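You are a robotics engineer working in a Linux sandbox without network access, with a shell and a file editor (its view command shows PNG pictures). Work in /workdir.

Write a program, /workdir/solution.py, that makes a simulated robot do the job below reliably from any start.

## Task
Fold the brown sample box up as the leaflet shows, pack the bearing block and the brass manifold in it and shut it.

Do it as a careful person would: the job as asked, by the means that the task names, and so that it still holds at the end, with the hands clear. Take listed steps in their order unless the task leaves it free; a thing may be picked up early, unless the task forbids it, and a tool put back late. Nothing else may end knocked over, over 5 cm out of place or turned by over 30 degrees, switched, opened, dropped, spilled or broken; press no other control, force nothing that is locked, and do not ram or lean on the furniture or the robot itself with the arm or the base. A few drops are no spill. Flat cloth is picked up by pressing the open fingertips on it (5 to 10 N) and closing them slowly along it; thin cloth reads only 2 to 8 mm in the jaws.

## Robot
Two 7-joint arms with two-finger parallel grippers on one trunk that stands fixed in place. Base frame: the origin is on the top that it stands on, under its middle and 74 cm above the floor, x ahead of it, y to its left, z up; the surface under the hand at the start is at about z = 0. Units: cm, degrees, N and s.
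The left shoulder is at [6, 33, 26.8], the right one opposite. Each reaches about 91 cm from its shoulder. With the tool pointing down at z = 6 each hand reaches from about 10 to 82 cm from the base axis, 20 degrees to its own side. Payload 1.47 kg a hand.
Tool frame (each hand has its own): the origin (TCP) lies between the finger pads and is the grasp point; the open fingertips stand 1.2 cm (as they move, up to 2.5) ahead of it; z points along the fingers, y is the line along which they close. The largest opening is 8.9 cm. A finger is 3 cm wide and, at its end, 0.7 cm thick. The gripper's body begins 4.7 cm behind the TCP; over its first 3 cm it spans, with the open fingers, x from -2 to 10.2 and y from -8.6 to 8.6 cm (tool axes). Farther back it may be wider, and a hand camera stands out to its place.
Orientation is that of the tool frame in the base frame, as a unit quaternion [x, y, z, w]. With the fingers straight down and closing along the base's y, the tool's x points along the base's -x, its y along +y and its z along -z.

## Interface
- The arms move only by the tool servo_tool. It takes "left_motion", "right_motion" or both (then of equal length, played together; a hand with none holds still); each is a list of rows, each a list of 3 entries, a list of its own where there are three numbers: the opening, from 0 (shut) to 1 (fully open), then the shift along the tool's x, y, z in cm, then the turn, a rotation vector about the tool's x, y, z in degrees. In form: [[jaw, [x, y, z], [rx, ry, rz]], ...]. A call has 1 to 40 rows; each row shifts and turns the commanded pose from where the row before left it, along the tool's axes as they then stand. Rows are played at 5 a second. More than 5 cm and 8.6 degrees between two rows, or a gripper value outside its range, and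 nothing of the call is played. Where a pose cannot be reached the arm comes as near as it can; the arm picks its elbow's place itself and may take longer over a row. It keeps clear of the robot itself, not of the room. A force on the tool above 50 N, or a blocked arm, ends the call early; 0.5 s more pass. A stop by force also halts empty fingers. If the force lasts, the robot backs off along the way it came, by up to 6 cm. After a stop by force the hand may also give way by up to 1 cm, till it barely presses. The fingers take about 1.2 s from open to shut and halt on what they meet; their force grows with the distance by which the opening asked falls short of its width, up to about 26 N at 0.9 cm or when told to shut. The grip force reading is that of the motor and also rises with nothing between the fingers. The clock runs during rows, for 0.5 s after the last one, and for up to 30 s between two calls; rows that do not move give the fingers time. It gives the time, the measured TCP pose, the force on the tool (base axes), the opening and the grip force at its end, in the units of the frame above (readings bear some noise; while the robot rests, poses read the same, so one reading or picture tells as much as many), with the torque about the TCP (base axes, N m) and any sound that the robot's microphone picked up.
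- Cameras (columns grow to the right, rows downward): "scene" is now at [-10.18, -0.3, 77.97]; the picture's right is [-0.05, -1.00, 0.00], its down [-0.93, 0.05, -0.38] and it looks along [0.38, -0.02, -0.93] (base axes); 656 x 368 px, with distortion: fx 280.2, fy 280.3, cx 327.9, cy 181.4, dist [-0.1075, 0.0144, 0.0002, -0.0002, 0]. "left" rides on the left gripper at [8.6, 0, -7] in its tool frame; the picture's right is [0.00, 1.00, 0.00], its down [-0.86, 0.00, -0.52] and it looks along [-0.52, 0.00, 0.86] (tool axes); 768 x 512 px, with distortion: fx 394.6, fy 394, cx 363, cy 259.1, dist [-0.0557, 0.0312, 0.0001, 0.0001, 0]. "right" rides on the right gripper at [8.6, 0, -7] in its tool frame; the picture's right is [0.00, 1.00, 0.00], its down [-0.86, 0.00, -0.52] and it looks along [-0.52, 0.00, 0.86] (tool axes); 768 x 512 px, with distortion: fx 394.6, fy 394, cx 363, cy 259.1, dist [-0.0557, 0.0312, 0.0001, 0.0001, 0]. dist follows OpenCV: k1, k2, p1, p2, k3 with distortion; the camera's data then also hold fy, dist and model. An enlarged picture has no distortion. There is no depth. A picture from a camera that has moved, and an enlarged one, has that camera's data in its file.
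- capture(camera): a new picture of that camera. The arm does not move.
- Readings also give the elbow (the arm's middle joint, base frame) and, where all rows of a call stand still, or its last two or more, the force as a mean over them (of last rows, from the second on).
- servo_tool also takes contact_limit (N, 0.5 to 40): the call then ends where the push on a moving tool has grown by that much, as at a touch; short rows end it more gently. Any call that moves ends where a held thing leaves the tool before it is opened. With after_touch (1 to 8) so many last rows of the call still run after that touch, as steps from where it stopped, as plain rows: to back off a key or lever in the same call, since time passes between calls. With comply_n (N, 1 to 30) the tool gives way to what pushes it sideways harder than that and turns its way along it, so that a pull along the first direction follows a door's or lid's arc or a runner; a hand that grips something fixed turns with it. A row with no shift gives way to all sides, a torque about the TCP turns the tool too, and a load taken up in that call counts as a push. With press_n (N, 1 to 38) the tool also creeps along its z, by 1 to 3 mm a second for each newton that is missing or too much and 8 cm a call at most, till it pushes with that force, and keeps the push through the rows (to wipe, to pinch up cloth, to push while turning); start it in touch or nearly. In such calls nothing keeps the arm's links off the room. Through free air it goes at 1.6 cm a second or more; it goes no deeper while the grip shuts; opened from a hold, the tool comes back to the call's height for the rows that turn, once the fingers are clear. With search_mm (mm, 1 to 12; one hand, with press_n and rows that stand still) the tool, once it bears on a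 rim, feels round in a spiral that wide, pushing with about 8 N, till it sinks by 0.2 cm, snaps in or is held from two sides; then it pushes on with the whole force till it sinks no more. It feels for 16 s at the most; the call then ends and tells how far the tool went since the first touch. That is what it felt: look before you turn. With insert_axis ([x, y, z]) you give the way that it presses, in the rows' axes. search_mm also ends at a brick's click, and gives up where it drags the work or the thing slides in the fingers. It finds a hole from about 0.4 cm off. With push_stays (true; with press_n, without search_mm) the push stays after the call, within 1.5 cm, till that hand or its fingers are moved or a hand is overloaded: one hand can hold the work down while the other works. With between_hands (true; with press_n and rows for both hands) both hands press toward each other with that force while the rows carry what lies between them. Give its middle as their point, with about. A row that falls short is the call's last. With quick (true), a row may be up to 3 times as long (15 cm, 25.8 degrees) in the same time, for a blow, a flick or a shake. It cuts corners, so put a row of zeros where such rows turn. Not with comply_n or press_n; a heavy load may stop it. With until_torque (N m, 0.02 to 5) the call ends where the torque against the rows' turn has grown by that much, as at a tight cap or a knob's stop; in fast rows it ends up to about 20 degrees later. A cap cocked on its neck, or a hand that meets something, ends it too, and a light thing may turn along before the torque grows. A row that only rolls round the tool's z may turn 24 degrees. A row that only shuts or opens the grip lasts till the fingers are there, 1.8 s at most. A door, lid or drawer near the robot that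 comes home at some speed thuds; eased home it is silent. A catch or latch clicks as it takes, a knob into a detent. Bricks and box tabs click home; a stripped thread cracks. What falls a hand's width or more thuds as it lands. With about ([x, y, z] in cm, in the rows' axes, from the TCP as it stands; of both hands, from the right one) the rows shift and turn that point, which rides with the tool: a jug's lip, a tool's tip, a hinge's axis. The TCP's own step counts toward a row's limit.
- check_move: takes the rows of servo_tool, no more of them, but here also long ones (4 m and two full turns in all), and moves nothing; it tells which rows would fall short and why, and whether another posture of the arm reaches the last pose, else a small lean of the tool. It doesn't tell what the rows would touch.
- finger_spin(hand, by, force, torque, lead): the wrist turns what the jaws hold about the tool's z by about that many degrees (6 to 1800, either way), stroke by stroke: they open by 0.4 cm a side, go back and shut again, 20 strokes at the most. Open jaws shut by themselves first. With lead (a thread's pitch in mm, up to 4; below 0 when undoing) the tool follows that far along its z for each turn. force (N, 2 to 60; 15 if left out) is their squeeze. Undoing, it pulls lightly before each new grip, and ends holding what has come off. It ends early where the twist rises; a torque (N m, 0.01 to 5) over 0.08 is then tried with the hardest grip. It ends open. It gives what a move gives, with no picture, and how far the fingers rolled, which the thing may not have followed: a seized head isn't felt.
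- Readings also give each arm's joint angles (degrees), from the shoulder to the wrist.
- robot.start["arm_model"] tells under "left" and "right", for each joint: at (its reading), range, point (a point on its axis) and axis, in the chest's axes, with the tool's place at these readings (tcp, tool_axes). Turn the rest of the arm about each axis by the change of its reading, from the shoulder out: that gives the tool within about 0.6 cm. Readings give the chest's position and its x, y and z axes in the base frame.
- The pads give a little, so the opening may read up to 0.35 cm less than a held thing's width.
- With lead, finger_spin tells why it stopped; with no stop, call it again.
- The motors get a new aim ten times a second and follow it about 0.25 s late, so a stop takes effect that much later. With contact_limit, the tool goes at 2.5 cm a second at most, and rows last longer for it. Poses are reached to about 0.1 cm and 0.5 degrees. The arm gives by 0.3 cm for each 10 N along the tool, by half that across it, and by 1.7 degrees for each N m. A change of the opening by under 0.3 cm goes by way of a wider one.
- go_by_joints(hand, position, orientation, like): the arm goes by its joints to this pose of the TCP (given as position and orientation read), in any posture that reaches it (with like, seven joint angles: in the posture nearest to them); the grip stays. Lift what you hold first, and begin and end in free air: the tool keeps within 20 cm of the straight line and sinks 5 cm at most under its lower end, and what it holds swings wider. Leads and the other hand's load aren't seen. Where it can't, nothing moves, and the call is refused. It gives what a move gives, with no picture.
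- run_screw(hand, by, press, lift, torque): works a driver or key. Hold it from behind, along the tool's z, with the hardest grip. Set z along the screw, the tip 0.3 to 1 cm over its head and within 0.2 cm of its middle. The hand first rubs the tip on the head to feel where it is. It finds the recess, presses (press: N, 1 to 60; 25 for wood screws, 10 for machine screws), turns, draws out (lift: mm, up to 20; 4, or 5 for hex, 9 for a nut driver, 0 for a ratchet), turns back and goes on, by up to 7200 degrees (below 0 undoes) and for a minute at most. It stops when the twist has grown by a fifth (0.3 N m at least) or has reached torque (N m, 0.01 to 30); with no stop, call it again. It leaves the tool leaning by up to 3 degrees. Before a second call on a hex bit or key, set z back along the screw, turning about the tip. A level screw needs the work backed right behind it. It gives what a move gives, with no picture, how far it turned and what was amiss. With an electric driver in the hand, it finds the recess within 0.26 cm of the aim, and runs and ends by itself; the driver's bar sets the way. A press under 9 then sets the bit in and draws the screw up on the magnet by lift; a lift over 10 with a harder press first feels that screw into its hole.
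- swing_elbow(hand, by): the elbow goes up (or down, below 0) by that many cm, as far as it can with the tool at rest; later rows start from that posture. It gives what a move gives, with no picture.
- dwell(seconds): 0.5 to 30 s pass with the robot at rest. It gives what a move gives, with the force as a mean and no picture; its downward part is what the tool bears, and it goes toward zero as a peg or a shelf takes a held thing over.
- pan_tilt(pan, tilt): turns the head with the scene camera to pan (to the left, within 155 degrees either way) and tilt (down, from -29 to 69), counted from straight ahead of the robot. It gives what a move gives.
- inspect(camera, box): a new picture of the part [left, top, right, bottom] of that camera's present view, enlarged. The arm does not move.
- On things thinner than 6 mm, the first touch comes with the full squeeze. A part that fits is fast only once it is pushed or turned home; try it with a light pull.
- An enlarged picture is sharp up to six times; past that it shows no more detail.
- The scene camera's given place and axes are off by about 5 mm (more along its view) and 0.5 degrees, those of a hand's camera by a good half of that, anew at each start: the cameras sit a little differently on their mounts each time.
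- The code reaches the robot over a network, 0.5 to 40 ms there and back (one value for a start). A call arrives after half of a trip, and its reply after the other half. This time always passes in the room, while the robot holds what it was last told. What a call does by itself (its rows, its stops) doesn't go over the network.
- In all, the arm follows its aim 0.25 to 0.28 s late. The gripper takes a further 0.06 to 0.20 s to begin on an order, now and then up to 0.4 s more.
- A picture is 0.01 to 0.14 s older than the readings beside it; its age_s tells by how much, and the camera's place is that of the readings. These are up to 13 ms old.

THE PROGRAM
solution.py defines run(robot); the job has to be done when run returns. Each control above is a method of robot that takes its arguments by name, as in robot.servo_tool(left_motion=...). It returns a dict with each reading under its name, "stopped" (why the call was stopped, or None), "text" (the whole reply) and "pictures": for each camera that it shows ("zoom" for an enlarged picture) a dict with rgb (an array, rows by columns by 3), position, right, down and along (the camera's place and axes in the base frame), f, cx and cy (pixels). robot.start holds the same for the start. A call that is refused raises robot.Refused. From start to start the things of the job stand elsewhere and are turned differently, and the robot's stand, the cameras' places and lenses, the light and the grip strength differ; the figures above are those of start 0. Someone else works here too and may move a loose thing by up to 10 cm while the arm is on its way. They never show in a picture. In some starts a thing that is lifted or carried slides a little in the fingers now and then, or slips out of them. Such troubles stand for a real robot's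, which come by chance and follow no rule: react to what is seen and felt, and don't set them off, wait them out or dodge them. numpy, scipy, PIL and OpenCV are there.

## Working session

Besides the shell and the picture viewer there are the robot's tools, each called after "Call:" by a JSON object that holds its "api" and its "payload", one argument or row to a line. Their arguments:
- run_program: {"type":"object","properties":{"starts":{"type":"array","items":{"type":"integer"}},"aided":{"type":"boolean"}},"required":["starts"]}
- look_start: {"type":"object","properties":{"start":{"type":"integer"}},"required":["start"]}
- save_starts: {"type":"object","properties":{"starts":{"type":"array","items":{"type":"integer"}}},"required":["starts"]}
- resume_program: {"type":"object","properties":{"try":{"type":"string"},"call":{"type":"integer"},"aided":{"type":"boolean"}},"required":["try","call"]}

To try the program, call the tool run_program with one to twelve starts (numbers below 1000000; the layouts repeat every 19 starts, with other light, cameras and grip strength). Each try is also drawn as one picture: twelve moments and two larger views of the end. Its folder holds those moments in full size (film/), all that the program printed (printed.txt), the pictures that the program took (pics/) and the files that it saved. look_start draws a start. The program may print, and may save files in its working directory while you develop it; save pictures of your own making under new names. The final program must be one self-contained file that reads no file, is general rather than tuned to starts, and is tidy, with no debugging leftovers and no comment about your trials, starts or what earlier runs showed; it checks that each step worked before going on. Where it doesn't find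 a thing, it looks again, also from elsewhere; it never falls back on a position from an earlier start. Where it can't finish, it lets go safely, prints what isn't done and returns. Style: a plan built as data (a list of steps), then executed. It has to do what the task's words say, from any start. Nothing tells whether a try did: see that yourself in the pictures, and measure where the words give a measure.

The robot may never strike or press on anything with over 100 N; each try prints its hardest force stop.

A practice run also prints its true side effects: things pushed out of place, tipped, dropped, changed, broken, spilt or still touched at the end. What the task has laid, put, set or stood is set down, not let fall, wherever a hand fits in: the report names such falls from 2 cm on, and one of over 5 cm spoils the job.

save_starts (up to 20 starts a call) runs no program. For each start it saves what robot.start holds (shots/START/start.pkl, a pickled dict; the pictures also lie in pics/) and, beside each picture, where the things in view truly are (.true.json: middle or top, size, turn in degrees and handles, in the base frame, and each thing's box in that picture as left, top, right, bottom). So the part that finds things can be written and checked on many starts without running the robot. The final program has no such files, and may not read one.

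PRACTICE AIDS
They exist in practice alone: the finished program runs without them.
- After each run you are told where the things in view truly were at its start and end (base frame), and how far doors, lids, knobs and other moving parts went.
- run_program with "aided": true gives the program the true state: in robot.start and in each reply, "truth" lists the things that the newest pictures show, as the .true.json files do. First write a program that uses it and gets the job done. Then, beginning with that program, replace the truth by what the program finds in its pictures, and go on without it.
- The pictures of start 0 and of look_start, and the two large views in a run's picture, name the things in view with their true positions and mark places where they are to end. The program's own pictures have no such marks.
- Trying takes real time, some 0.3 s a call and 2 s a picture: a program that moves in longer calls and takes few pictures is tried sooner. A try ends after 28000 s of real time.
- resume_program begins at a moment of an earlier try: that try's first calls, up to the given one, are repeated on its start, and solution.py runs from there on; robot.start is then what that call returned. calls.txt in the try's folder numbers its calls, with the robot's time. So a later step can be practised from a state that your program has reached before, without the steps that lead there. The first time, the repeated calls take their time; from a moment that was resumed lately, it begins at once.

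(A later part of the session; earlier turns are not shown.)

```bash
cd /workdir && cat src/f_fold.py
```

```text
# ---------------------------------------------------------------- folding

Station = namedtuple('Station', 'x y room')     # where the box lies for a step, and the room it needs before the leaflet
NEAR_SIDE, FAR_SIDE, FRONT = (Station(27, -2.5, room) for room in (14.5, 17.2, 13.1))
LID = Station(26, -16, 15.9)

Hold = namedtuple('Hold', 'side y lean')        # which hand holds the box down, where, and leaning how far to the lid
RIGHT_HOLD, LEFT_HOLD, LID_HOLD = Hold(-1, -5, -18), Hold(1, 5.5, 28), Hold(-1, 19, -15)
HOLDING_FORCE = 30

# Card springs back, so each panel is bent past its angle and kept there for some seconds.
Crease = namedtuple('Crease', 'station hold hinge out length camera aside lap bend seconds rest least')
CREASES = {
    'near wall': Crease(NEAR_SIDE, RIGHT_HOLD, (-8.65, -0.5), 180, 5.25, -90, -2, 1.6, 144.5, 6, 86, 78),
    'far wall': Crease(FAR_SIDE, RIGHT_HOLD, (8.65, -0.5), 0, 5.25, 90, 2, 1.6, 144.5, 6, 86, 78),
    'far wing': Crease(LID, LID_HOLD, (8.2, 23.5), 0, 4.45, 90, 0, 1.3, 153, 6, 92, 86),
    'near wing': Crease(LID, LID_HOLD, (-8.2, 23.5), 180, 4.45, -90, 0, 1.3, 153, 6, 92, 86),
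    'flap': Crease(LID, LID_HOLD, (0, 28.9), 90, 4.5, -90, 0, 1.3, 95, 1, 52, 38)}
WALL = 5.55                                     # from the hinge at a front or back wall's foot to that at its top


def forward(angle):
    """In the box's plane of y and z, the direction of a front panel that is raised by this angle."""
    return np.array([-cosd(angle), sind(angle)])


def backward(angle):
    return np.array([cosd(angle), sind(angle)])


def on_lid(back, lid, along):
    """The y and z of a point on the outside of the lid."""
    slope = back + lid
    return (8.15, CARD / 2) + WALL * backward(back) + along * backward(slope) + CARD / 2 * backward(slope - 90)


class Folder:
    """Folds and shuts the box. Mostly one hand holds it down while the other works, and looks from its own end."""

    def __init__(self, rig, table, mover):
        self.rig, self.table, self.mover, self.box = rig, table, mover, table.box
        self.hold = None
        self.unsure = ()
        self.locked = False

    def hand(self, side):
        return self.rig.left if side > 0 else self.rig.right

    def angle(self, hinge):
        return self.box.angles.get(hinge, 0)

    def look(self, expected=()):
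        """Has the free hands wait beside the box and look at it. The hinges being worked on may be at any angle."""
        box = self.box
        box.angles.update(expected)
        hands = [hand for hand in self.rig.hands if not self.hold or self.hold.side != hand.side]
        for hand in sorted(hands, key=lambda hand: -hand.side * hand.aim.p[1]):
            y, lean = (22 * hand.side, 25) if self.angle('lid') > 60 else (4 + 26 * hand.side, 0)
            hand.travel(box.place.tool((0, y, 25), down(90 * hand.side, lean, 90 * hand.side), opening=0), 22)
        views = self.table.views(*(hand.name for hand in hands))
        crease = self.angle('bottom') + self.angle('back')
        if 10 < crease < 60 and not self.hold:
            guess_angles(box, views, [{'bottom': crease, 'back': 0}, {'bottom': 0, 'back': crease}])
        springy = [name for name in (('bottom', 'back') if self.locked else ('far wall', 'near wall', 'front')) if self.angle(name) > 5]
        for _ in range(2):
            for hinge in self.unsure:
                guess_angles(box, views, [{hinge: angle} for angle in range(0, 111, 10)])
            found = self.table.follow(box, views, sorted({*springy, *self.unsure}))
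        if not found:
            raise Trouble('lost sight of the box')

    def get_ready(self, station, hold, *hinges):
        """Has the box lie at the station and be held as told, for work on these hinges. Returns the working hand."""
        box, self.unsure = self.box, hinges
        place = self.table.place_of(station) if station else box.place
        slack = (2, 8) if self.angle('bottom') + self.angle('back') > 10 else (1, 3.5)
        if hold != self.hold or not box.place.near(place, *slack):
            self.release()
        if not self.hold:
            self.look()
            if station and not box.place.near(place, *slack):
                self.mover.drag_box(place)
                self.look()
        if hold:
            self.hold_down(hold)
            return self.hand(-hold.side)
        return self.rig.right

    def hold_down(self, hold):
        hand, spot = self.hand(hold.side), np.array([0, hold.y, CARD + FINGER_END * abs(sind(hold.lean))])
        if self.hold:
            hand.bear_down(HOLDING_FORCE)
            return
        hinge, lid_up = np.array([0, 8.15, CARD / 2]), max(0, self.angle('back'))
        arc = [self.box.place.tool(hinge + turn(X, angle) @ (spot - hinge), down(0, hold.lean, 90), opening=0)
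               for angle in np.linspace(lid_up, 0, 1 + int(lid_up / 3))]
        hand.move(raised(backed(arc[0], 10), 22))
        if hand is self.rig.right:
            hand.centre_elbow()
        hand.move(backed(arc[0], 6), backed(arc[0], 2), backed(arc[0], 0.7), *arc, rest=3)
        self.hold = hold
        self.box.angles.update(bottom=self.angle('bottom') + lid_up, back=0)
        hand.bear_down(HOLDING_FORCE)
        show(hand, 'holds', self.box.place)  #D
        self.look()
        if np.linalg.norm(self.box.place.local(hand.at(TIP)) - spot) > 1.2:
            raise Trouble('the box is not held where it should be')

    def release(self):
        if self.hold:
            hand, self.hold = self.hand(self.hold.side), None
            hand.move(backed(hand.pose, 0.4), step=0.5)
            hand.move(backed(hand.aim, 10))

    def lift_edge(self, hand, hinge, length, camera, angle):
        """Presses a finger's pad on a flat panel's edge and takes that up by friction, so that it stays off the table."""
        R = down(camera, 6)

        def pad_at(out, z):
            return hinge.tool((out, 0, z), R, pad_end(R, X, 4), 4)

        def push():
            return hand.force @ hinge.axes[:, 0]

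        hand.move(pad_at(length + 0.8, 12), pad_at(length + 0.8, 3))
        low = 0.04
        for newtons in (13, 14, 15, 16, 16, 16):
            hand.move(pad_at(length + 0.8, 0.6), *(pad_at(length + gap, low) for gap in (0.7, 0.1, -0.45)), rest=3)
            show(hand, 'touch %.2f' % low, hinge)  #D
            height = hand.at(pad_end(R, X, 4))[2]
            if height > 0.17 and low > -0.15:
                low = max(-0.2, low - height + 0.08)
                continue
            pressed = length - 0.45 - min(0.8, 0.062 * (newtons - push()))
            hand.move(pad_at(pressed, low), rest=2)
            hand.move(*(pad_at(pressed - (length - 0.7) * (1 - cosd(a)), low + (length - 0.28) * sind(a))
                        for a in between(0, angle, 11)), rest=3)
            show(hand, 'lifted', hinge)  #D
            held = push() > 2
            hand.move(pad_at(length + 0.9, (length - 0.28) * sind(angle)))
            if held:
                hand.move(pad_at(length + 0.9, 12))
                return
        raise Trouble('the edge did not come up')

    def bend(self, hand, hinge, crease, start):
        """Pushes a raised panel over with the pad of the outer finger, and lets it come back slowly."""
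        length, radius = crease.length, crease.length - crease.lap

        def pad_at(out, z, lean=6):
            R = down(crease.camera, lean)
            return hinge.tool((out, 0, z), R, pad_end(R, X, 4), 4)

        def by_edge(a, gap=0.0):
            return pad_at(length * cosd(a) + gap, CARD / 2 + length * sind(a) - crease.lap)

        def by_face(a):
            out, z = radius * backward(a) + CARD / 2 * backward(a - 90)
            return pad_at(out, z + CARD / 2, 6 + max(0, a - 130) / 2)

        def reached():
            out, _, z = hinge.local(hand.at(pad_end(down(crease.camera), X, 4)))
            return azimuth((out, z - CARD / 2))

        start = np.clip(start - 12, 22, 80)
        hand.move(raised(by_edge(start, 1.2), 14), by_edge(start, 1.2))
        aim = crease.bend + 2
        hand.move(*map(by_edge, np.arange(start, 90, 6)), *map(by_face, np.linspace(90, aim, 9)), rest=3)
        for _ in range(4):
            if reached() > crease.bend - 1.5:
                break
            aim += min(8, 1.3 * (crease.bend - 0.5 - reached()))
            hand.move(by_face(aim), rest=3)
        show(hand, 'bent %.1f' % reached(), hinge)  #D
        self.rig.call('dwell', seconds=crease.seconds)
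        hand.move(*map(by_face, between(aim, crease.rest - 17, 8)), rest=1)
        hand.move(raised(hand.aim, 12))

    def fold(self, name):
        """Folds up a side wall, a wing of the lid or its flap."""
        crease = CREASES[name]
        hand = self.get_ready(crease.station, crease.hold, name)
        if self.angle(name) < 14:
            self.lift_edge(hand, self.box.place.moved(*crease.hinge, crease.out), crease.length, crease.camera, 50)
            self.look({name: 19})
            if self.angle(name) < 5:
                raise Trouble(f'the {name} still lies flat')
            self.get_ready(crease.station, crease.hold, name)
        self.bend(hand, self.box.place.moved(*crease.hinge, crease.out).moved(0, crease.aside), crease, self.angle(name))
        self.look({name: crease.rest})
        if self.angle(name) < crease.least:
            raise Trouble(f'the {name} stands at only {self.angle(name):.0f} degrees')

    def fold_ear(self, side, end):
        """Sweeps an ear inward with the shut fingers, low down so that its wall is not pushed over."""
        name = f'{side} {end} ear'
        s, e = (1 if side == 'far' else -1), (1 if end == 'back' else -1)
        camera, lean = (75, 19) if side == 'far' else (15, 10)
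        hand = self.get_ready(FAR_SIDE if side == 'far' else FRONT, RIGHT_HOLD if end == 'back' else LEFT_HOLD, name)

        def behind(a, z, gap=0.0):
            R = down(e * camera, np.interp(a, (40, 90, 140), (lean, 0, -8)), 90 - 90 * s)
            along, push = np.array([-s * sind(a), e * cosd(a), 0]), np.array([-s * cosd(a), -e * sind(a), 0])
            fingers = np.abs(push @ R[:, :2]) @ (1.5, np.interp(a, (40, 90, 140), (0.75, 1.2, 0.8)))
            return self.box.place.tool((8.8 * s, 7.85 * e, z) + 4 * along - (fingers + CARD / 2 + gap) * push, R, opening=0)

        hand.move(behind(-20, 12, 0.7), behind(-20, 4, 0.7), behind(-20, 0.9, 0.7))
        hand.move(*(behind(a, np.interp(a, (40, 90), (0.9, 1.6))) for a in np.linspace(-20, 150, 28)), rest=2)
        show(hand, 'ear', self.box.place)  #D
        self.rig.call('dwell', seconds=5)
        hand.move(*(behind(a, 1.6) for a in between(150, 95, 5)), behind(95, 1.6, 1), behind(95, 12, 1))
        self.look({name: 88})
        if self.angle(name) < 60:
            raise Trouble(f'the {name} still stands out')

    def straighten(self, side, hold):
        """Nudges a side wall upright again after its ears are in."""
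        name, s = f'{side} wall', 1 if side == 'far' else -1
        hand = self.get_ready(FAR_SIDE if side == 'far' else FRONT, hold, name)

        def beside(x, z):
            return self.box.place.tool((s * (x + 1.2), 4 * hand.side, z), down(90 * hand.side), opening=0)

        hand.move(beside(11.5, 12), beside(11.5, 2.2), beside(10.2, 2.2), beside(8.7, 2.2), rest=4)
        hand.move(beside(10.5, 2.2), beside(10.5, 12))
        self.look({name: 86})
        if self.angle(name) < 82:
            raise Trouble(f'the {name} leans out at {self.angle(name):.0f} degrees')

    def raise_front(self):
        """Takes up the end of the inner wall, and by that the front wall."""
        hand, reach, lap = self.get_ready(FRONT, LEFT_HOLD, 'front'), 10.7, 1.2
        if self.angle('front') < 10:
            self.lift_edge(hand, self.box.place.moved(0, -14.05, -90), 5.55, 90, 45)
            self.look({'strip': 5, 'inner': 8})
            self.get_ready(FRONT, LEFT_HOLD, 'front')
        hinge, R = self.box.place.moved(0, -8.15, -90), down(90, 10)

        def by_edge(a, gap=0.0):
            return hinge.tool((reach * cosd(a) + gap, 0, max(0.1, 0.1 + reach * sind(a) - lap)), R, pad_end(R, X, 4), 4)

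        start = np.clip(self.angle('front'), 5, 60)
        hand.move(raised(by_edge(start, 1.8), 15), raised(by_edge(start, 1.8), 5), by_edge(start, 1.6), by_edge(start), rest=2)
        hand.move(*(by_edge(a, -0.15) for a in between(start, 102, 24)), rest=2)
        show(hand, 'front', hinge)  #D
        self.rig.call('dwell', seconds=4)
        hand.move(*(by_edge(a, 0.5) for a in between(102, 40, 6)), raised(by_edge(40, 0.5), 15))
        self.look({'front': 46, 'strip': 9, 'inner': 10})
        if self.angle('front') < 32:
            raise Trouble('the front wall did not stay up')

    def curl_inner_wall(self):
        """Pushes the inner wall over the ears and down into the box, which leaves it hooked.

        Of the two creases on top, the outer one has to go first, so the fingers push close to it. It goes all the
        way only once the ears give, and they are jammed while the front wall bears on them; so the fingers draw back.
        """
        hand, R = self.get_ready(FRONT, LEFT_HOLD, 'front', 'inner'), down(0, 5, -90)

        def tips(*points):
            return [self.box.place.tool((0, y, z), R, opening=0) for y, z in points]

        hand.move(*tips((-19, 13), (-19, 6.5), (-17, 6.5)))
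        hand.move(*tips((-14, 7.3), (-9, 7.5), (-7.4, 7.35), (-6.8, 7.05), (-6.3, 6.5), (-6.1, 6)), step=0.4, rest=1)
        show(hand, 'creased', self.box.place)  #D
        for y, low_enough in ((-7, 5.5), (-7.3, 5.7), (-7.6, 5.8)):
            hand.move(*tips((y, 6.2)), step=0.3, rest=3)
            hand.move(*tips((y - 0.1, 5), (y, 4.6)), step=0.3, rest=5)
            show(hand, 'creased', self.box.place)  #D
            if hand.at(TIP)[2] < low_enough:
                break
        else:
            hand.move(*tips((y, 6.5), (-12, 7.5), (-14, 13)), step=1)
            self.box.angles.update(front=52, strip=40, inner=15)
            raise Trouble('the ears hold the inner wall up')
        hand.move(*tips((y + 0.25, hand.at(TIP)[2] - 0.95)), step=0.3, rest=15)
        show(hand, 'creased', self.box.place)  #D
        hand.move(*tips((-5.4, 5.5), (-3.6, 5), (-3.3, 4.2), (-3.8, 3), (-4.8, 1.9)), step=0.4)
        self.rig.call('dwell', seconds=5)
        show(hand, 'curled', self.box.place)  #D
        resisted = np.linalg.norm(hand.force) > 2
        hand.move(*tips((-3.6, 2.8), (-3, 3.7), (-2.6, 4.7), (-2, 8), (-5, 13)), step=1.5)
        if not resisted:
            raise Trouble('the fingers missed the inner wall')
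        self.look({'front': 52, 'strip': 57, 'inner': 30})

    def lock_inner_wall(self):
        """Pinches the inner wall against the front wall, strokes its tabs down into their slots and presses on top."""
        hand, box = self.get_ready(FRONT, LEFT_HOLD, 'front', 'inner'), self.box

        def jaws(y, z, opening, lean=0, squeeze=0.0):
            R = down(0, lean, -90)
            return box.place.tool((0, y, z), R, pad_end(R, -Y, opening), opening - squeeze)

        if self.angle('front') < 70:
            self.rig.heard = ''
            hand.move(jaws(-13.5, 13, 8.6, 7), jaws(-13.5, 4, 8.6, 7))
            hand.move(*(jaws(-8.3 - 5.6 * cosd(a), z, opening, 7) for a, z, opening in np.linspace((45, 4, 8.6), (89, 4.7, 7), 9)), rest=2)
            hand.move(jaws(-8.35, 4.7, 6, 7), jaws(-8.35, 4.7, 5.5, 7, 0.7), rest=3)
            for z, opening, lean in ((3.7, 5.45, 6), (2.7, 5.2, 5), (1.8, 4.6, 4), (1, 3.8, 3), (0.6, 2.8, 2), (0.6, 2, 0), (0.7, 1.4, 0)):
                hand.move(jaws(-8.35, z, opening, lean, 0.5), step=0.3, rest=2)
                show(hand, 'roll', box.place)  #D
                if hand.width > opening + 1.8:
                    raise Trouble('the inner wall is wedged')
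        else:
            hand.move(jaws(-9.2, 13, 4), jaws(-9.2, 0.8, 4))
        hand.move(jaws(-8.35, 0.8, 1, 0, 1), step=0.3, rest=4)
        show(hand, 'pinch', box.place)  #D
        if not 0.5 < hand.width < 1.4:
            raise Trouble('the inner wall does not lie against the front wall')
        for squeeze, newtons in ((0.4, 20), (0.7, 32)):
            hand.move(jaws(-8.35, 0.8, 1.5), jaws(-8.35, 2, 1.5), step=0.4, rest=1)
            hand.move(jaws(-8.35, 2, 0.9, 0, squeeze), rest=4)
            hand.move(jaws(-8.35, 0.7, 0.9, 0, squeeze), step=0.15, rest=3, contact_limit=newtons)
            show(hand, 'seat', box.place)  #D
            if self.tabs_clicked():
                break
        hand.grip(3)
        hand.move(raised(hand.aim, 10.5))
        hand.grip(0)
        for x in (0, 3, -3):
            above, touch, pressed = (box.place.tool((x, -7.8, z), down(0), opening=0) for z in (8, 6.2, 5.1))
            hand.move(above, touch)
            hand.move(pressed, step=0.15, rest=8)
            show(hand, 'press', box.place)  #D
            hand.move(above, step=1)
            if self.tabs_clicked():
                break
        self.look({'front': 89.5, 'strip': 86, 'inner': 93})
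        if self.angle('front') < 70:
            box.angles.update(strip=57, inner=50)
        if self.angle('front') < 70 or not self.tabs_clicked():
            raise Trouble('the tabs have not clicked home')
        self.locked = True
        box.angles.update({name: 90 for name, angle in box.angles.items() if angle > 60})

    def tabs_clicked(self):
        return self.rig.heard.count('click') >= 2

    def tip_tray(self, angles, seconds=0.0):
        """Pinches the far wall and turns the tray about the back wall's foot through these angles."""
        hand = self.rig.right

        def pinch(angle, opening=None):
            tilt = turn(X, -angle)
            return self.box.place.tool((0, 8.15, CARD / 2) + tilt @ (8.65, -6.65, 1.85), tilt @ down(90, 37, -90), opening=opening)

        start = self.angle('bottom')
        self.mover.make_room_for(hand)
        hand.move(self.box.place.tool((6, -14, 24), down(0), opening=3), backed(pinch(start), 12), backed(pinch(start), 6))
        hand.move(pinch(start), step=2)
        hand.grip(0)
        show(hand, 'tray', self.box.place)  #D
        if not 0.1 < hand.width < 1:
            raise Trouble('the side wall is not in the fingers')
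        for angle in angles:
            hand.move(*map(pinch, between(start, angle, int(abs(angle - start) / 5.5) + 1)), rest=1 + int(5 * seconds), carrying=True)
            start, seconds = angle, 0
        hand.grip(3)
        hand.move(backed(hand.aim, 10), self.box.place.tool((6, -6, 24), down(0)))

    def fold_back(self):
        """Creases the back wall by standing the tray on it. The box may then rest on its lid as well as on its bottom."""
        self.get_ready(LID, None, 'bottom')
        self.tip_tray((88, 38), seconds=2)
        self.look({'bottom': 33, 'back': 0})
        if self.angle('bottom') + self.angle('back') < 20:
            raise Trouble('the back wall has not kept its crease')

    def set_upright(self):
        """Lays the box on its bottom again."""
        self.get_ready(None, None, 'bottom', 'back')
        if self.angle('bottom') > 5:
            self.tip_tray((0,))
            self.look({'back': self.angle('back') + self.angle('bottom'), 'bottom': 0})
        if self.angle('bottom') > 5:
            raise Trouble('the box does not lie on its bottom')
        self.box.angles['bottom'] = 0

    def shut(self):
        """The left hand swings the lid over and steadies it; the right stops the box, tucks the flap in and presses."""
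        self.get_ready(None, None, 'back', 'lid')
        rig, left, right = self.rig, self.rig.left, self.rig.right
        x = np.clip(27.4 - self.box.place.x, 1, 3.5)

        def tip_at(yz, lean, side):
            R = down(0, lean, 90)
            return self.box.place.tool((x, *yz), R, TIP + side * FINGER_END * Y * np.sign(R[1, 1]), 0)

        def swinging(back, lid, along, lap, lean):
            return tip_at(on_lid(back, lid, along) - (0, lap), lean, -1)

        def spread(yz, lean, opening):
            R = down(0, lean, 90)
            return self.box.place.tool((x, *yz), R, pad_end(R, -Y, opening), opening)

        def cupping(gap):
            point = on_lid(90, 90 - gap, 7.95)
            span = (8.35, 4.3) - point
            return spread(point, -azimuth(span), min(OPEN, np.linalg.norm(span)))

        def tucking(flap, lap):
            return tip_at(on_lid(88, 68, 15.1) + 4.5 * backward(156 + flap) + (0.2, -lap - 0.15), -20, 1)

        if not self.is_shut():
            right.move(tip_at((-12, 14), -42, 1), tip_at((-10, 4.3), -42, 1), tip_at((-8.35, 4.3), -42, 1))
            keys = [(min(30, self.angle('back')), 0, 15.2, 1, 24), (50, 6, 15.2, 1.6, 30), (62, 11, 15.2, 2.2, 35), (72, 16, 11.5, 0, 35),
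                    (85, 25, 8, 0, 30), (90, 38, 6.3, 0, 25), (90, 52, 6.6, 0, 25), (90, 65, 7, 0, 22)]
            end = on_lid(*keys[0][:3])
            left.move(tip_at(end + (4, 9), 24, -1), tip_at(end + (2, -1), 24, -1), swinging(*keys[0]))
            left.move(*(swinging(*key) for key in through(keys[:-1], 6)), rest=1)
            rig.play({left: [swinging(*key) for key in through(keys[-2:], 6)], right: [tip_at((-10.5, 4.3), -42, 1)]}, rest=1)
            for hand in rig.hands: show(hand, 'swung', self.box.place)  #D
            point = on_lid(*keys[-1][:3])
            left.move(*(spread(point, 20, opening) for opening in between(0, OPEN, 15)), rest=3)
            left.move(spread(point, 30, OPEN), cupping(24), step=1, swivel=4)
            right.move(tip_at((-12.5, 5), -38, 1), tip_at((-12.5, 9), -25, 1), tucking(35, 1.2))
            self.table.views('right', 'left')  #D
            right.move(*(tucking(*key) for key in through([(35, 1.2), (104, 0.7)], 12)), rest=2)
            for hand in rig.hands: show(hand, 'tucked', self.box.place)  #D
            self.table.views('right', 'left')  #D
            rig.play({left: [cupping(gap) for gap in between(24, 12, 8)], right: [tip_at((-6.4, 6.8), -25, 1)]}, rest=2)
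            for hand in rig.hands: show(hand, 'lowered', self.box.place)  #D
            right.move(tip_at((-9, 7), -25, 1), step=0.6)
            self.table.views('right', 'left')  #D
            right.move(tip_at((-9, 11), -25, 1), tip_at((-5.5, 11), -20, -1), tip_at((-5.5, 9), -20, -1))
            right.move(tip_at((-5.5, 5.7), -20, -1), step=0.4, rest=6)
            for hand in rig.hands: show(hand, 'pressed', self.box.place)  #D
            left.shift(self.box.place.axes @ Y, step=0.5)
            left.shift(self.box.place.axes @ (0, 8, 14))
            right.shift(2 * Z, step=0.5)
            self.look({'back': 88, 'lid': 92, 'flap': 88})
        if not self.is_shut():
            raise Trouble('the lid has not stayed shut')
        self.box.angles.update(back=88, lid=92)

    def is_shut(self):
        return self.angle('back') > 80 and self.angle('back') + self.angle('lid') > 175
```

```bash
cd /workdir && cat src/a_geom.py src/c_arm.py
```

```text
"""Folds the sample box as its leaflet shows, packs the bearing block and the manifold, and shuts it.

Units are cm, degrees and N. The box frame has its origin on the table under the middle of the box's
bottom, y toward the lid and x toward the side wall that is far from the robot while the box is folded.
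The job is the list PLAN at the end of this file.
"""
import re
from collections import namedtuple
from itertools import product

import cv2
import numpy as np
from scipy.ndimage import maximum_filter1d
from scipy.optimize import least_squares
from scipy.spatial import ConvexHull
from scipy.spatial.transform import Rotation


class Trouble(Exception):
    """A step did not go as meant."""


# ---------------------------------------------------------------- geometry

X, Y, Z = np.eye(3)
OPEN = 8.89                      # widest opening of the jaws
TIP = np.array([0, 0, 2.45])     # end of the shut fingers, in the tool frame
WRIST = 24.7                     # from the TCP back to the wrist's joint
SHOULDER = 13                    # room that an arm needs round its shoulder and upper arm
FINGER_END = 0.65                # thickness of a finger at its end
CAMERA = np.array([8.6, 0, -7])  # a hand's camera, in the tool frame
CAMERA_PITCH = 31.1              # angle between that camera and the fingers

Pose = namedtuple('Pose', 'p R opening', defaults=[None])


def sind(a):
    return np.sin(np.radians(a))


def cosd(a):
    return np.cos(np.radians(a))


def wrap(a, period=360):
    return (a + period / 2) % period - period / 2


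def unit(v):
    return np.asarray(v, float) / np.linalg.norm(v)


def heading(azimuth):
    return np.array([cosd(azimuth), sind(azimuth), 0])


def azimuth(v):
    return np.degrees(np.arctan2(v[1], v[0]))


def turn(axis, angle):
    return Rotation.from_rotvec(unit(axis) * np.radians(angle)).as_matrix()


def tool_axes(z, x):
    z = unit(z)
    x = unit(x - z * (x @ z))
    return np.column_stack([x, np.cross(z, x), z])


def down(camera, lean=0, toward=0):
    """Fingers down, the camera on the side of one azimuth, the wrist leaning toward another."""
    return turn(heading(toward + 90), lean) @ tool_axes(-Z, heading(camera))


def finger_reach(opening):
    """How far the fingertips stand ahead of the TCP."""
    return np.sqrt(5.5 ** 2 - (0.49 * opening - 0.81) ** 2) - 3.0


def pad_end(R, side, opening):
    """In the tool frame, the end of the pad of the finger that lies toward side."""
    return np.array([0, np.sign(R[:, 1] @ side) * opening / 2, finger_reach(opening)])


def between(a, b, count):
    """Evenly spaced values after a, up to and with b."""
    return np.linspace(a, b, count + 1)[1:]


def raised(pose, height):
    return pose._replace(p=np.r_[pose.p[:2], max(height, pose.p[2])])


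def backed(pose, distance):
    return pose._replace(p=pose.p - distance * pose.R[:, 2])


def divide(way, step, swivel):
    """The way after its first pose, as poses that lie no more than a step and a swivel apart."""
    last, poses = way[0], []
    for pose in way[1:]:
        opening = last.opening if pose.opening is None else pose.opening
        spin = Rotation.from_matrix(last.R.T @ pose.R).as_rotvec()
        rows = max(np.linalg.norm(pose.p - last.p) / step, np.degrees(np.linalg.norm(spin)) / swivel)
        for part in between(0, 1, max(1, int(np.ceil(rows - 1e-6)))):
            R = last.R @ Rotation.from_rotvec(spin * part).as_matrix()
            poses.append(Pose(last.p + part * (pose.p - last.p), R, opening))
        last = poses[-1]
    return poses


def through(keys, count):
    """Rows of values that run evenly through the key rows, count of them from each to the next."""
    return [row for a, b in zip(keys, keys[1:]) for row in between(a, b, count)]


class Place(namedtuple('Place', 'x y yaw')):
    """A frame that lies on the table."""

    @property
    def origin(self):
        return np.array([self.x, self.y, 0.0])

    @property
    def axes(self):
        c, s = cosd(self.yaw), sind(self.yaw)
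        return np.array([[c, -s, 0], [s, c, 0], [0, 0, 1]])

    def world(self, points):
        return np.asarray(points, float) @ self.axes.T + self.origin

    def local(self, points):
        return (np.asarray(points, float) - self.origin) @ self.axes

    def tool(self, point, R, tool_point=TIP, opening=None):
        """The pose that brings a point of the tool, turned as R, to a point of this frame."""
        R = self.axes @ R
        return Pose(self.world(point) - R @ tool_point, R, opening)

    def toward(self, other, part):
        return Place(self.x + part * (other.x - self.x), self.y + part * (other.y - self.y),
                     self.yaw + part * wrap(other.yaw - self.yaw))

    def moved(self, x, y, yaw=0):
        return Place(*self.world((x, y, 0))[:2], self.yaw + yaw)

    def near(self, other, distance, angle):
        return self.distance(other) < distance and abs(wrap(self.yaw - other.yaw)) < angle

    def distance(self, other):
        return np.hypot(self.x - other.x, self.y - other.y)

    def around(self, distance):
        return self.x - distance, self.x + distance, self.y - distance, self.y + distance


BASE = Place(0, 0, 0)


def rectangle(x0, x1, y0, y1):
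    return [(x0, y0), (x1, y0), (x1, y1), (x0, y1)]


def at_height(points, z):
    return np.array([(x, y, z) for x, y in points], float)


def footprint(corners, grid, margin=0.0):
    """Which points of the grid lie under these convex parts, or within a margin of them."""
    covered = np.zeros(grid.shape[:-1], bool)
    for part in corners:
        sides = ConvexHull(part[:, :2], qhull_options='QJ').equations
        covered |= (grid[..., :2] @ sides[:, :2].T + sides[:, 2]).max(axis=-1) < margin
    return covered


def grid_of(x0, x1, y0, y1, pitch):
    x, y = np.meshgrid(np.arange(x0, x1, pitch), np.arange(y0, y1, pitch), indexing='ij')
    return np.dstack([x, y, 0 * x])


# ---------------------------------------------------------------- arms

class Linkage:
    """The joints of one arm, to tell beforehand where it reaches and what it would touch."""

    def __init__(self, model, chest):
        self.zero = np.array(model['at'])
        self.low, self.high = np.array(model['range']).T + [[3], [-3]]
        self.points = np.array(model['point']) + chest
        self.axes = np.array([unit(axis) for axis in model['axis']])
        self.tcp = np.array(model['tcp']) + chest
        self.tool = Rotation.from_matrix(np.array(model['tool_axes']).T).as_matrix()
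        self.shoulder, self.foot = self.points[1], self.points[0] * [1, 1, 0]

    def forward(self, joints):
        """The tool's pose, and a point and the direction of each joint's axis."""
        turns = Rotation.from_rotvec(self.axes * np.radians(joints - self.zero)[:, None]).as_matrix()
        R, shift, points, axes = np.eye(3), np.zeros(3), np.empty((7, 3)), np.empty((7, 3))
        for i in range(7):
            points[i], axes[i] = R @ self.points[i] + shift, R @ self.axes[i]
            R = R @ turns[i]
            shift = points[i] - R @ self.points[i]
        return Pose(R @ self.tcp + shift, R @ self.tool), points, axes

    def solve(self, pose, joints):
        """Joint angles near the given ones that reach the pose, or None."""
        for count in range(30):
            now, points, axes = self.forward(joints)
            miss = np.r_[pose.p - now.p, 20 * Rotation.from_matrix(pose.R @ now.R.T).as_rotvec()]
            if np.linalg.norm(miss) < 0.05:
                return joints
            jacobian = np.vstack([np.cross(axes, now.p - points).T, 20 * axes.T])
            elbow_up = np.eye(7)[2] * np.radians(np.clip(-joints[2], -10, 10)) * (count < 3)
            step = np.degrees(elbow_up + jacobian.T @ np.linalg.solve(jacobian @ jacobian.T + 2 * np.eye(6), miss - jacobian @ elbow_up))
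            joints = np.clip(joints + step * min(1, 25 / np.abs(step).max()), self.low, self.high)
        return None

    def bearing(self, pose):
        """The angle of the first joint at which the arm faces its wrist."""
        return self.axes[0][2] * azimuth(pose.p - WRIST * pose.R[:, 2] - self.foot)

    def posture(self, pose):
        """Joint angles that reach the pose with the elbow up, or None."""
        seed = np.array([self.bearing(pose), -10, 0, 120, 0, 70, 0])
        found = [self.solve(pose, seed + np.r_[np.zeros(6), roll]) for roll in (-120, 0, 120)]
        found = [joints for joints in found if joints is not None and abs(joints[2]) < 35]
        return min(found, key=lambda joints: np.abs(joints - seed)[:6].sum(), default=None)

    def follow(self, poses, joints):
        """The joint angles all along the poses, starting from these, or None where the arm would have to twist or cramp."""
        along = []
        for pose in poses:
            joints = None if joints is None else self.solve(pose, joints)
            if joints is None or np.linalg.norm(pose.p - WRIST * pose.R[:, 2] - self.shoulder) < 21:
                return None
            if abs(joints[2]) > 60 or abs(wrap(joints[0] - self.bearing(pose))) > 60 or abs(joints[6]) > 170:
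                return None
            along.append(joints)
        return along

    def balls(self, joints, opening):
        """Balls (x, y, z, radius) that cover the hand and the forearm."""
        pose, points, _ = self.forward(joints)
        hand = [(-3.3, 0, -10, 2.6), (5, 0, -9, 2.5), (9, 0, -8.2, 2.8)]
        hand += [(0, 0, z, 4.7) for z in (-16, -21, -25)]
        for side in (-1, 1):
            hand += [(x, side * (opening / 2 + 0.5), z, 0.8) for x in (-0.8, 0.8) for z in (1.3, -0.5)]
            hand += [(0, side * (3.4 + 0.4 * opening), -5.4, 1.7), (0, side * 2.2, -7.5, 3), (0, side * 2.2, -11.5, 3.2)]
        hand = np.array(hand)
        hand[:, :3] = hand[:, :3] @ pose.R.T + pose.p
        forearm = np.linspace(points[5], points[3], 6)[:4]
        return np.vstack([hand, np.c_[forearm, np.full(4, 5.0)]])


class Rig:
    """The robot and its newest readings."""

    def __init__(self, robot):
        self.robot = robot
        self.readings = robot.start
        self.heard = ''
        self.left, self.right = self.hands = Hand(self, 'left'), Hand(self, 'right')

    def call(self, control, **arguments):
        try:
            self.readings = getattr(self.robot, control)(**arguments)
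        except self.robot.Refused as refusal:
            raise Trouble(f'{control} was refused: {refusal}')
        self.heard += self.readings.get('heard') or ''
        note(self.readings)  #D
        if self.readings['stopped']:
            for hand in self.hands:
                hand.take_aim_from_readings()
        return self.readings['stopped']

    def play(self, ways, step=4.5, swivel=8.0, rest=0, carrying=False, at_best=False, **options):
        """Moves the hands together along their ways. Returns whether a touch or their reach ended that early."""
        ways = {hand: divide([hand.aim, *way], step, swivel) for hand, way in ways.items()}
        count = max(len(way) for way in ways.values()) + rest
        for hand, way in ways.items():
            way += (way[-1:] or [hand.aim]) * (count - len(way))
        while any(ways.values()):
            aims = {hand: [hand.aim] for hand in self.hands}
            rows = {f'{hand.name}_motion': [hand.row_to(pose) for pose in way[:40]] for hand, way in ways.items()}
            stopped = self.call('servo_tool', **rows, **options)
            if 'out of reach' in self.readings['text']:
                for hand in ways:
                    hand.take_aim_from_readings()
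                if not at_best:
                    raise Trouble('a pose was out of reach')
                return True
            if stopped and 'left the tool' in stopped:
                if carrying:
                    raise Trouble('what was held slipped from the fingers')
                row = re.search(r'row (\d+)', self.readings['text'])
                aims.update({hand: way[int(row.group(1)) if row else 1:] or way[-1:] for hand, way in ways.items()})
                return self.play(aims, step + 0.1, swivel + 0.1, **options)
            if stopped and 'contact_limit' in options:
                return True
            if stopped:
                raise Trouble(stopped)
            ways = {hand: way[40:] for hand, way in ways.items()}
        return False


class Hand:
    """One arm with its gripper; aim is the pose that it was last told, and astray whether a stop has made that unsure."""

    def __init__(self, rig, name):
        self.rig, self.name = rig, name
        self.side = 1 if name == 'left' else -1
        self.arm = Linkage(rig.readings['arm_model'][name], np.array(rig.readings['chest position']))
        self.aim = self.pose._replace(opening=min(OPEN, self.width))
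        self.loaded, self.astray = False, True

    def reading(self, what):
        return np.array(self.rig.readings[f'{self.name}_{what}'], float)

    @property
    def other(self):
        return self.rig.right if self is self.rig.left else self.rig.left

    @property
    def pose(self):
        return Pose(self.reading('position'), Rotation.from_quat(self.reading('orientation')).as_matrix())

    @property
    def width(self):
        return float(self.reading('gripper_width'))

    @property
    def force(self):
        return self.reading('mean force' if f'{self.name}_mean force' in self.rig.readings else 'contact_force')

    def at(self, tool_point):
        return self.pose.p + self.pose.R @ tool_point

    def kept_off(self, pose):
        """The pose, moved outward where the wrist would be too near the arm's own foot."""
        outward = (pose.p - WRIST * pose.R[:, 2] - self.arm.foot) * (1, 1, 0)
        return pose._replace(p=pose.p + max(0, 26 - np.linalg.norm(outward)) * unit(outward))

    def take_aim_from_readings(self):
        self.aim, self.astray = self.pose._replace(opening=self.aim.opening), True

    def row_to(self, pose):
        last, self.aim = self.aim, pose
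        return [float(np.clip(pose.opening / OPEN, 0, 1)), (last.R.T @ (pose.p - last.p)).tolist(),
                np.degrees(Rotation.from_matrix(last.R.T @ pose.R).as_rotvec()).tolist()]

    def move(self, *way, **options):
        return self.rig.play({self: way}, **options)

    def shift(self, by, **options):
        return self.move(self.aim._replace(p=self.aim.p + by), **options)

    def grip(self, opening):
        self.move(self.aim._replace(opening=opening))
        if opening > self.width + 0.5:
            self.move(rest=4)

    def travel(self, pose, height=37):
        """Goes to a pose in free air by way of a height that clears what stands on the table, and keeps the elbow up."""
        if np.linalg.norm(self.aim.p - pose.p) < 2 and np.trace(self.aim.R.T @ pose.R) > 2.99:
            return
        risen, above = raised(self.aim, height), raised(pose, height)
        if self.astray:
            self.move(risen, at_best=True)
            self.go_by_joints(self.aim, self.reading('joint angles'))
        if abs(self.reading('joint angles')[2]) > 35:
            self.move(risen, at_best=True)
            self.rig.call('swing_elbow', hand=self.name, by=30)
            show(self, 'elbow')  #D
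        if self.arm.follow(divide([self.aim, risen, above, pose], 8, 20), self.reading('joint angles')):
            self.move(risen, above, pose)
            return
        risen, above = raised(risen, 37), raised(above, 37)
        joints = self.arm.posture(above)
        if joints is None:
            raise Trouble(f'the {self.name} arm does not reach {pose.p.round()}')
        self.move(risen, at_best=True)
        log('   by joints', self.name, self.reading('joint angles').round(), joints.round())  #D
        self.go_by_joints(above, joints)
        self.move(pose)

    def centre_elbow(self):
        joints = self.arm.posture(self.aim)
        if joints is not None and np.abs(joints - self.reading('joint angles')).max() < 60:
            self.go_by_joints(self.aim, joints)

    def go_by_joints(self, pose, joints):
        stopped = self.rig.call('go_by_joints', hand=self.name, position=pose.p.tolist(),
                                orientation=Rotation.from_matrix(pose.R).as_quat().tolist(), like=joints.tolist())
        if stopped:
            raise Trouble(stopped)
        self.aim, self.astray = pose._replace(opening=self.aim.opening), False

    def let_go(self):
        """Sets down what the hand carries, frees what it grips and draws back."""
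        if self.loaded and self.width > 1:
            self.shift(-self.aim.p[2] * Z, step=0.5, contact_limit=5)
        self.loaded = False
        if self.width > self.aim.opening + 0.15:
            self.grip(min(OPEN, self.width + 2))
        if self.aim.p[2] < 24 and self.move(backed(self.aim, 6), raised(backed(self.aim, 6), 24), step=3, at_best=True):
            into_the_open = unit((self.arm.foot + 40 * X - self.aim.p) * (1, 1, 0))
            self.move(raised(self.aim._replace(p=self.aim.p + 14 * into_the_open), 24), step=3, at_best=True)

    def bear_down(self, newtons):
        """Presses straight down, without pushing sideways, on what the fingertips touch."""
        for _ in range(9):
            miss = newtons * Z - self.force
            if abs(miss[2]) < 3 and np.hypot(*miss[:2]) < 2.5:
                return
            self.shift(np.clip(-miss * [0.04, 0.04, 0.022], -0.3, 0.3), step=0.3, rest=3)
            show(self, 'bear')  #D
        if self.force[2] < 0.7 * newtons:
            raise Trouble(f'the {self.name} hand found nothing to press on')
```

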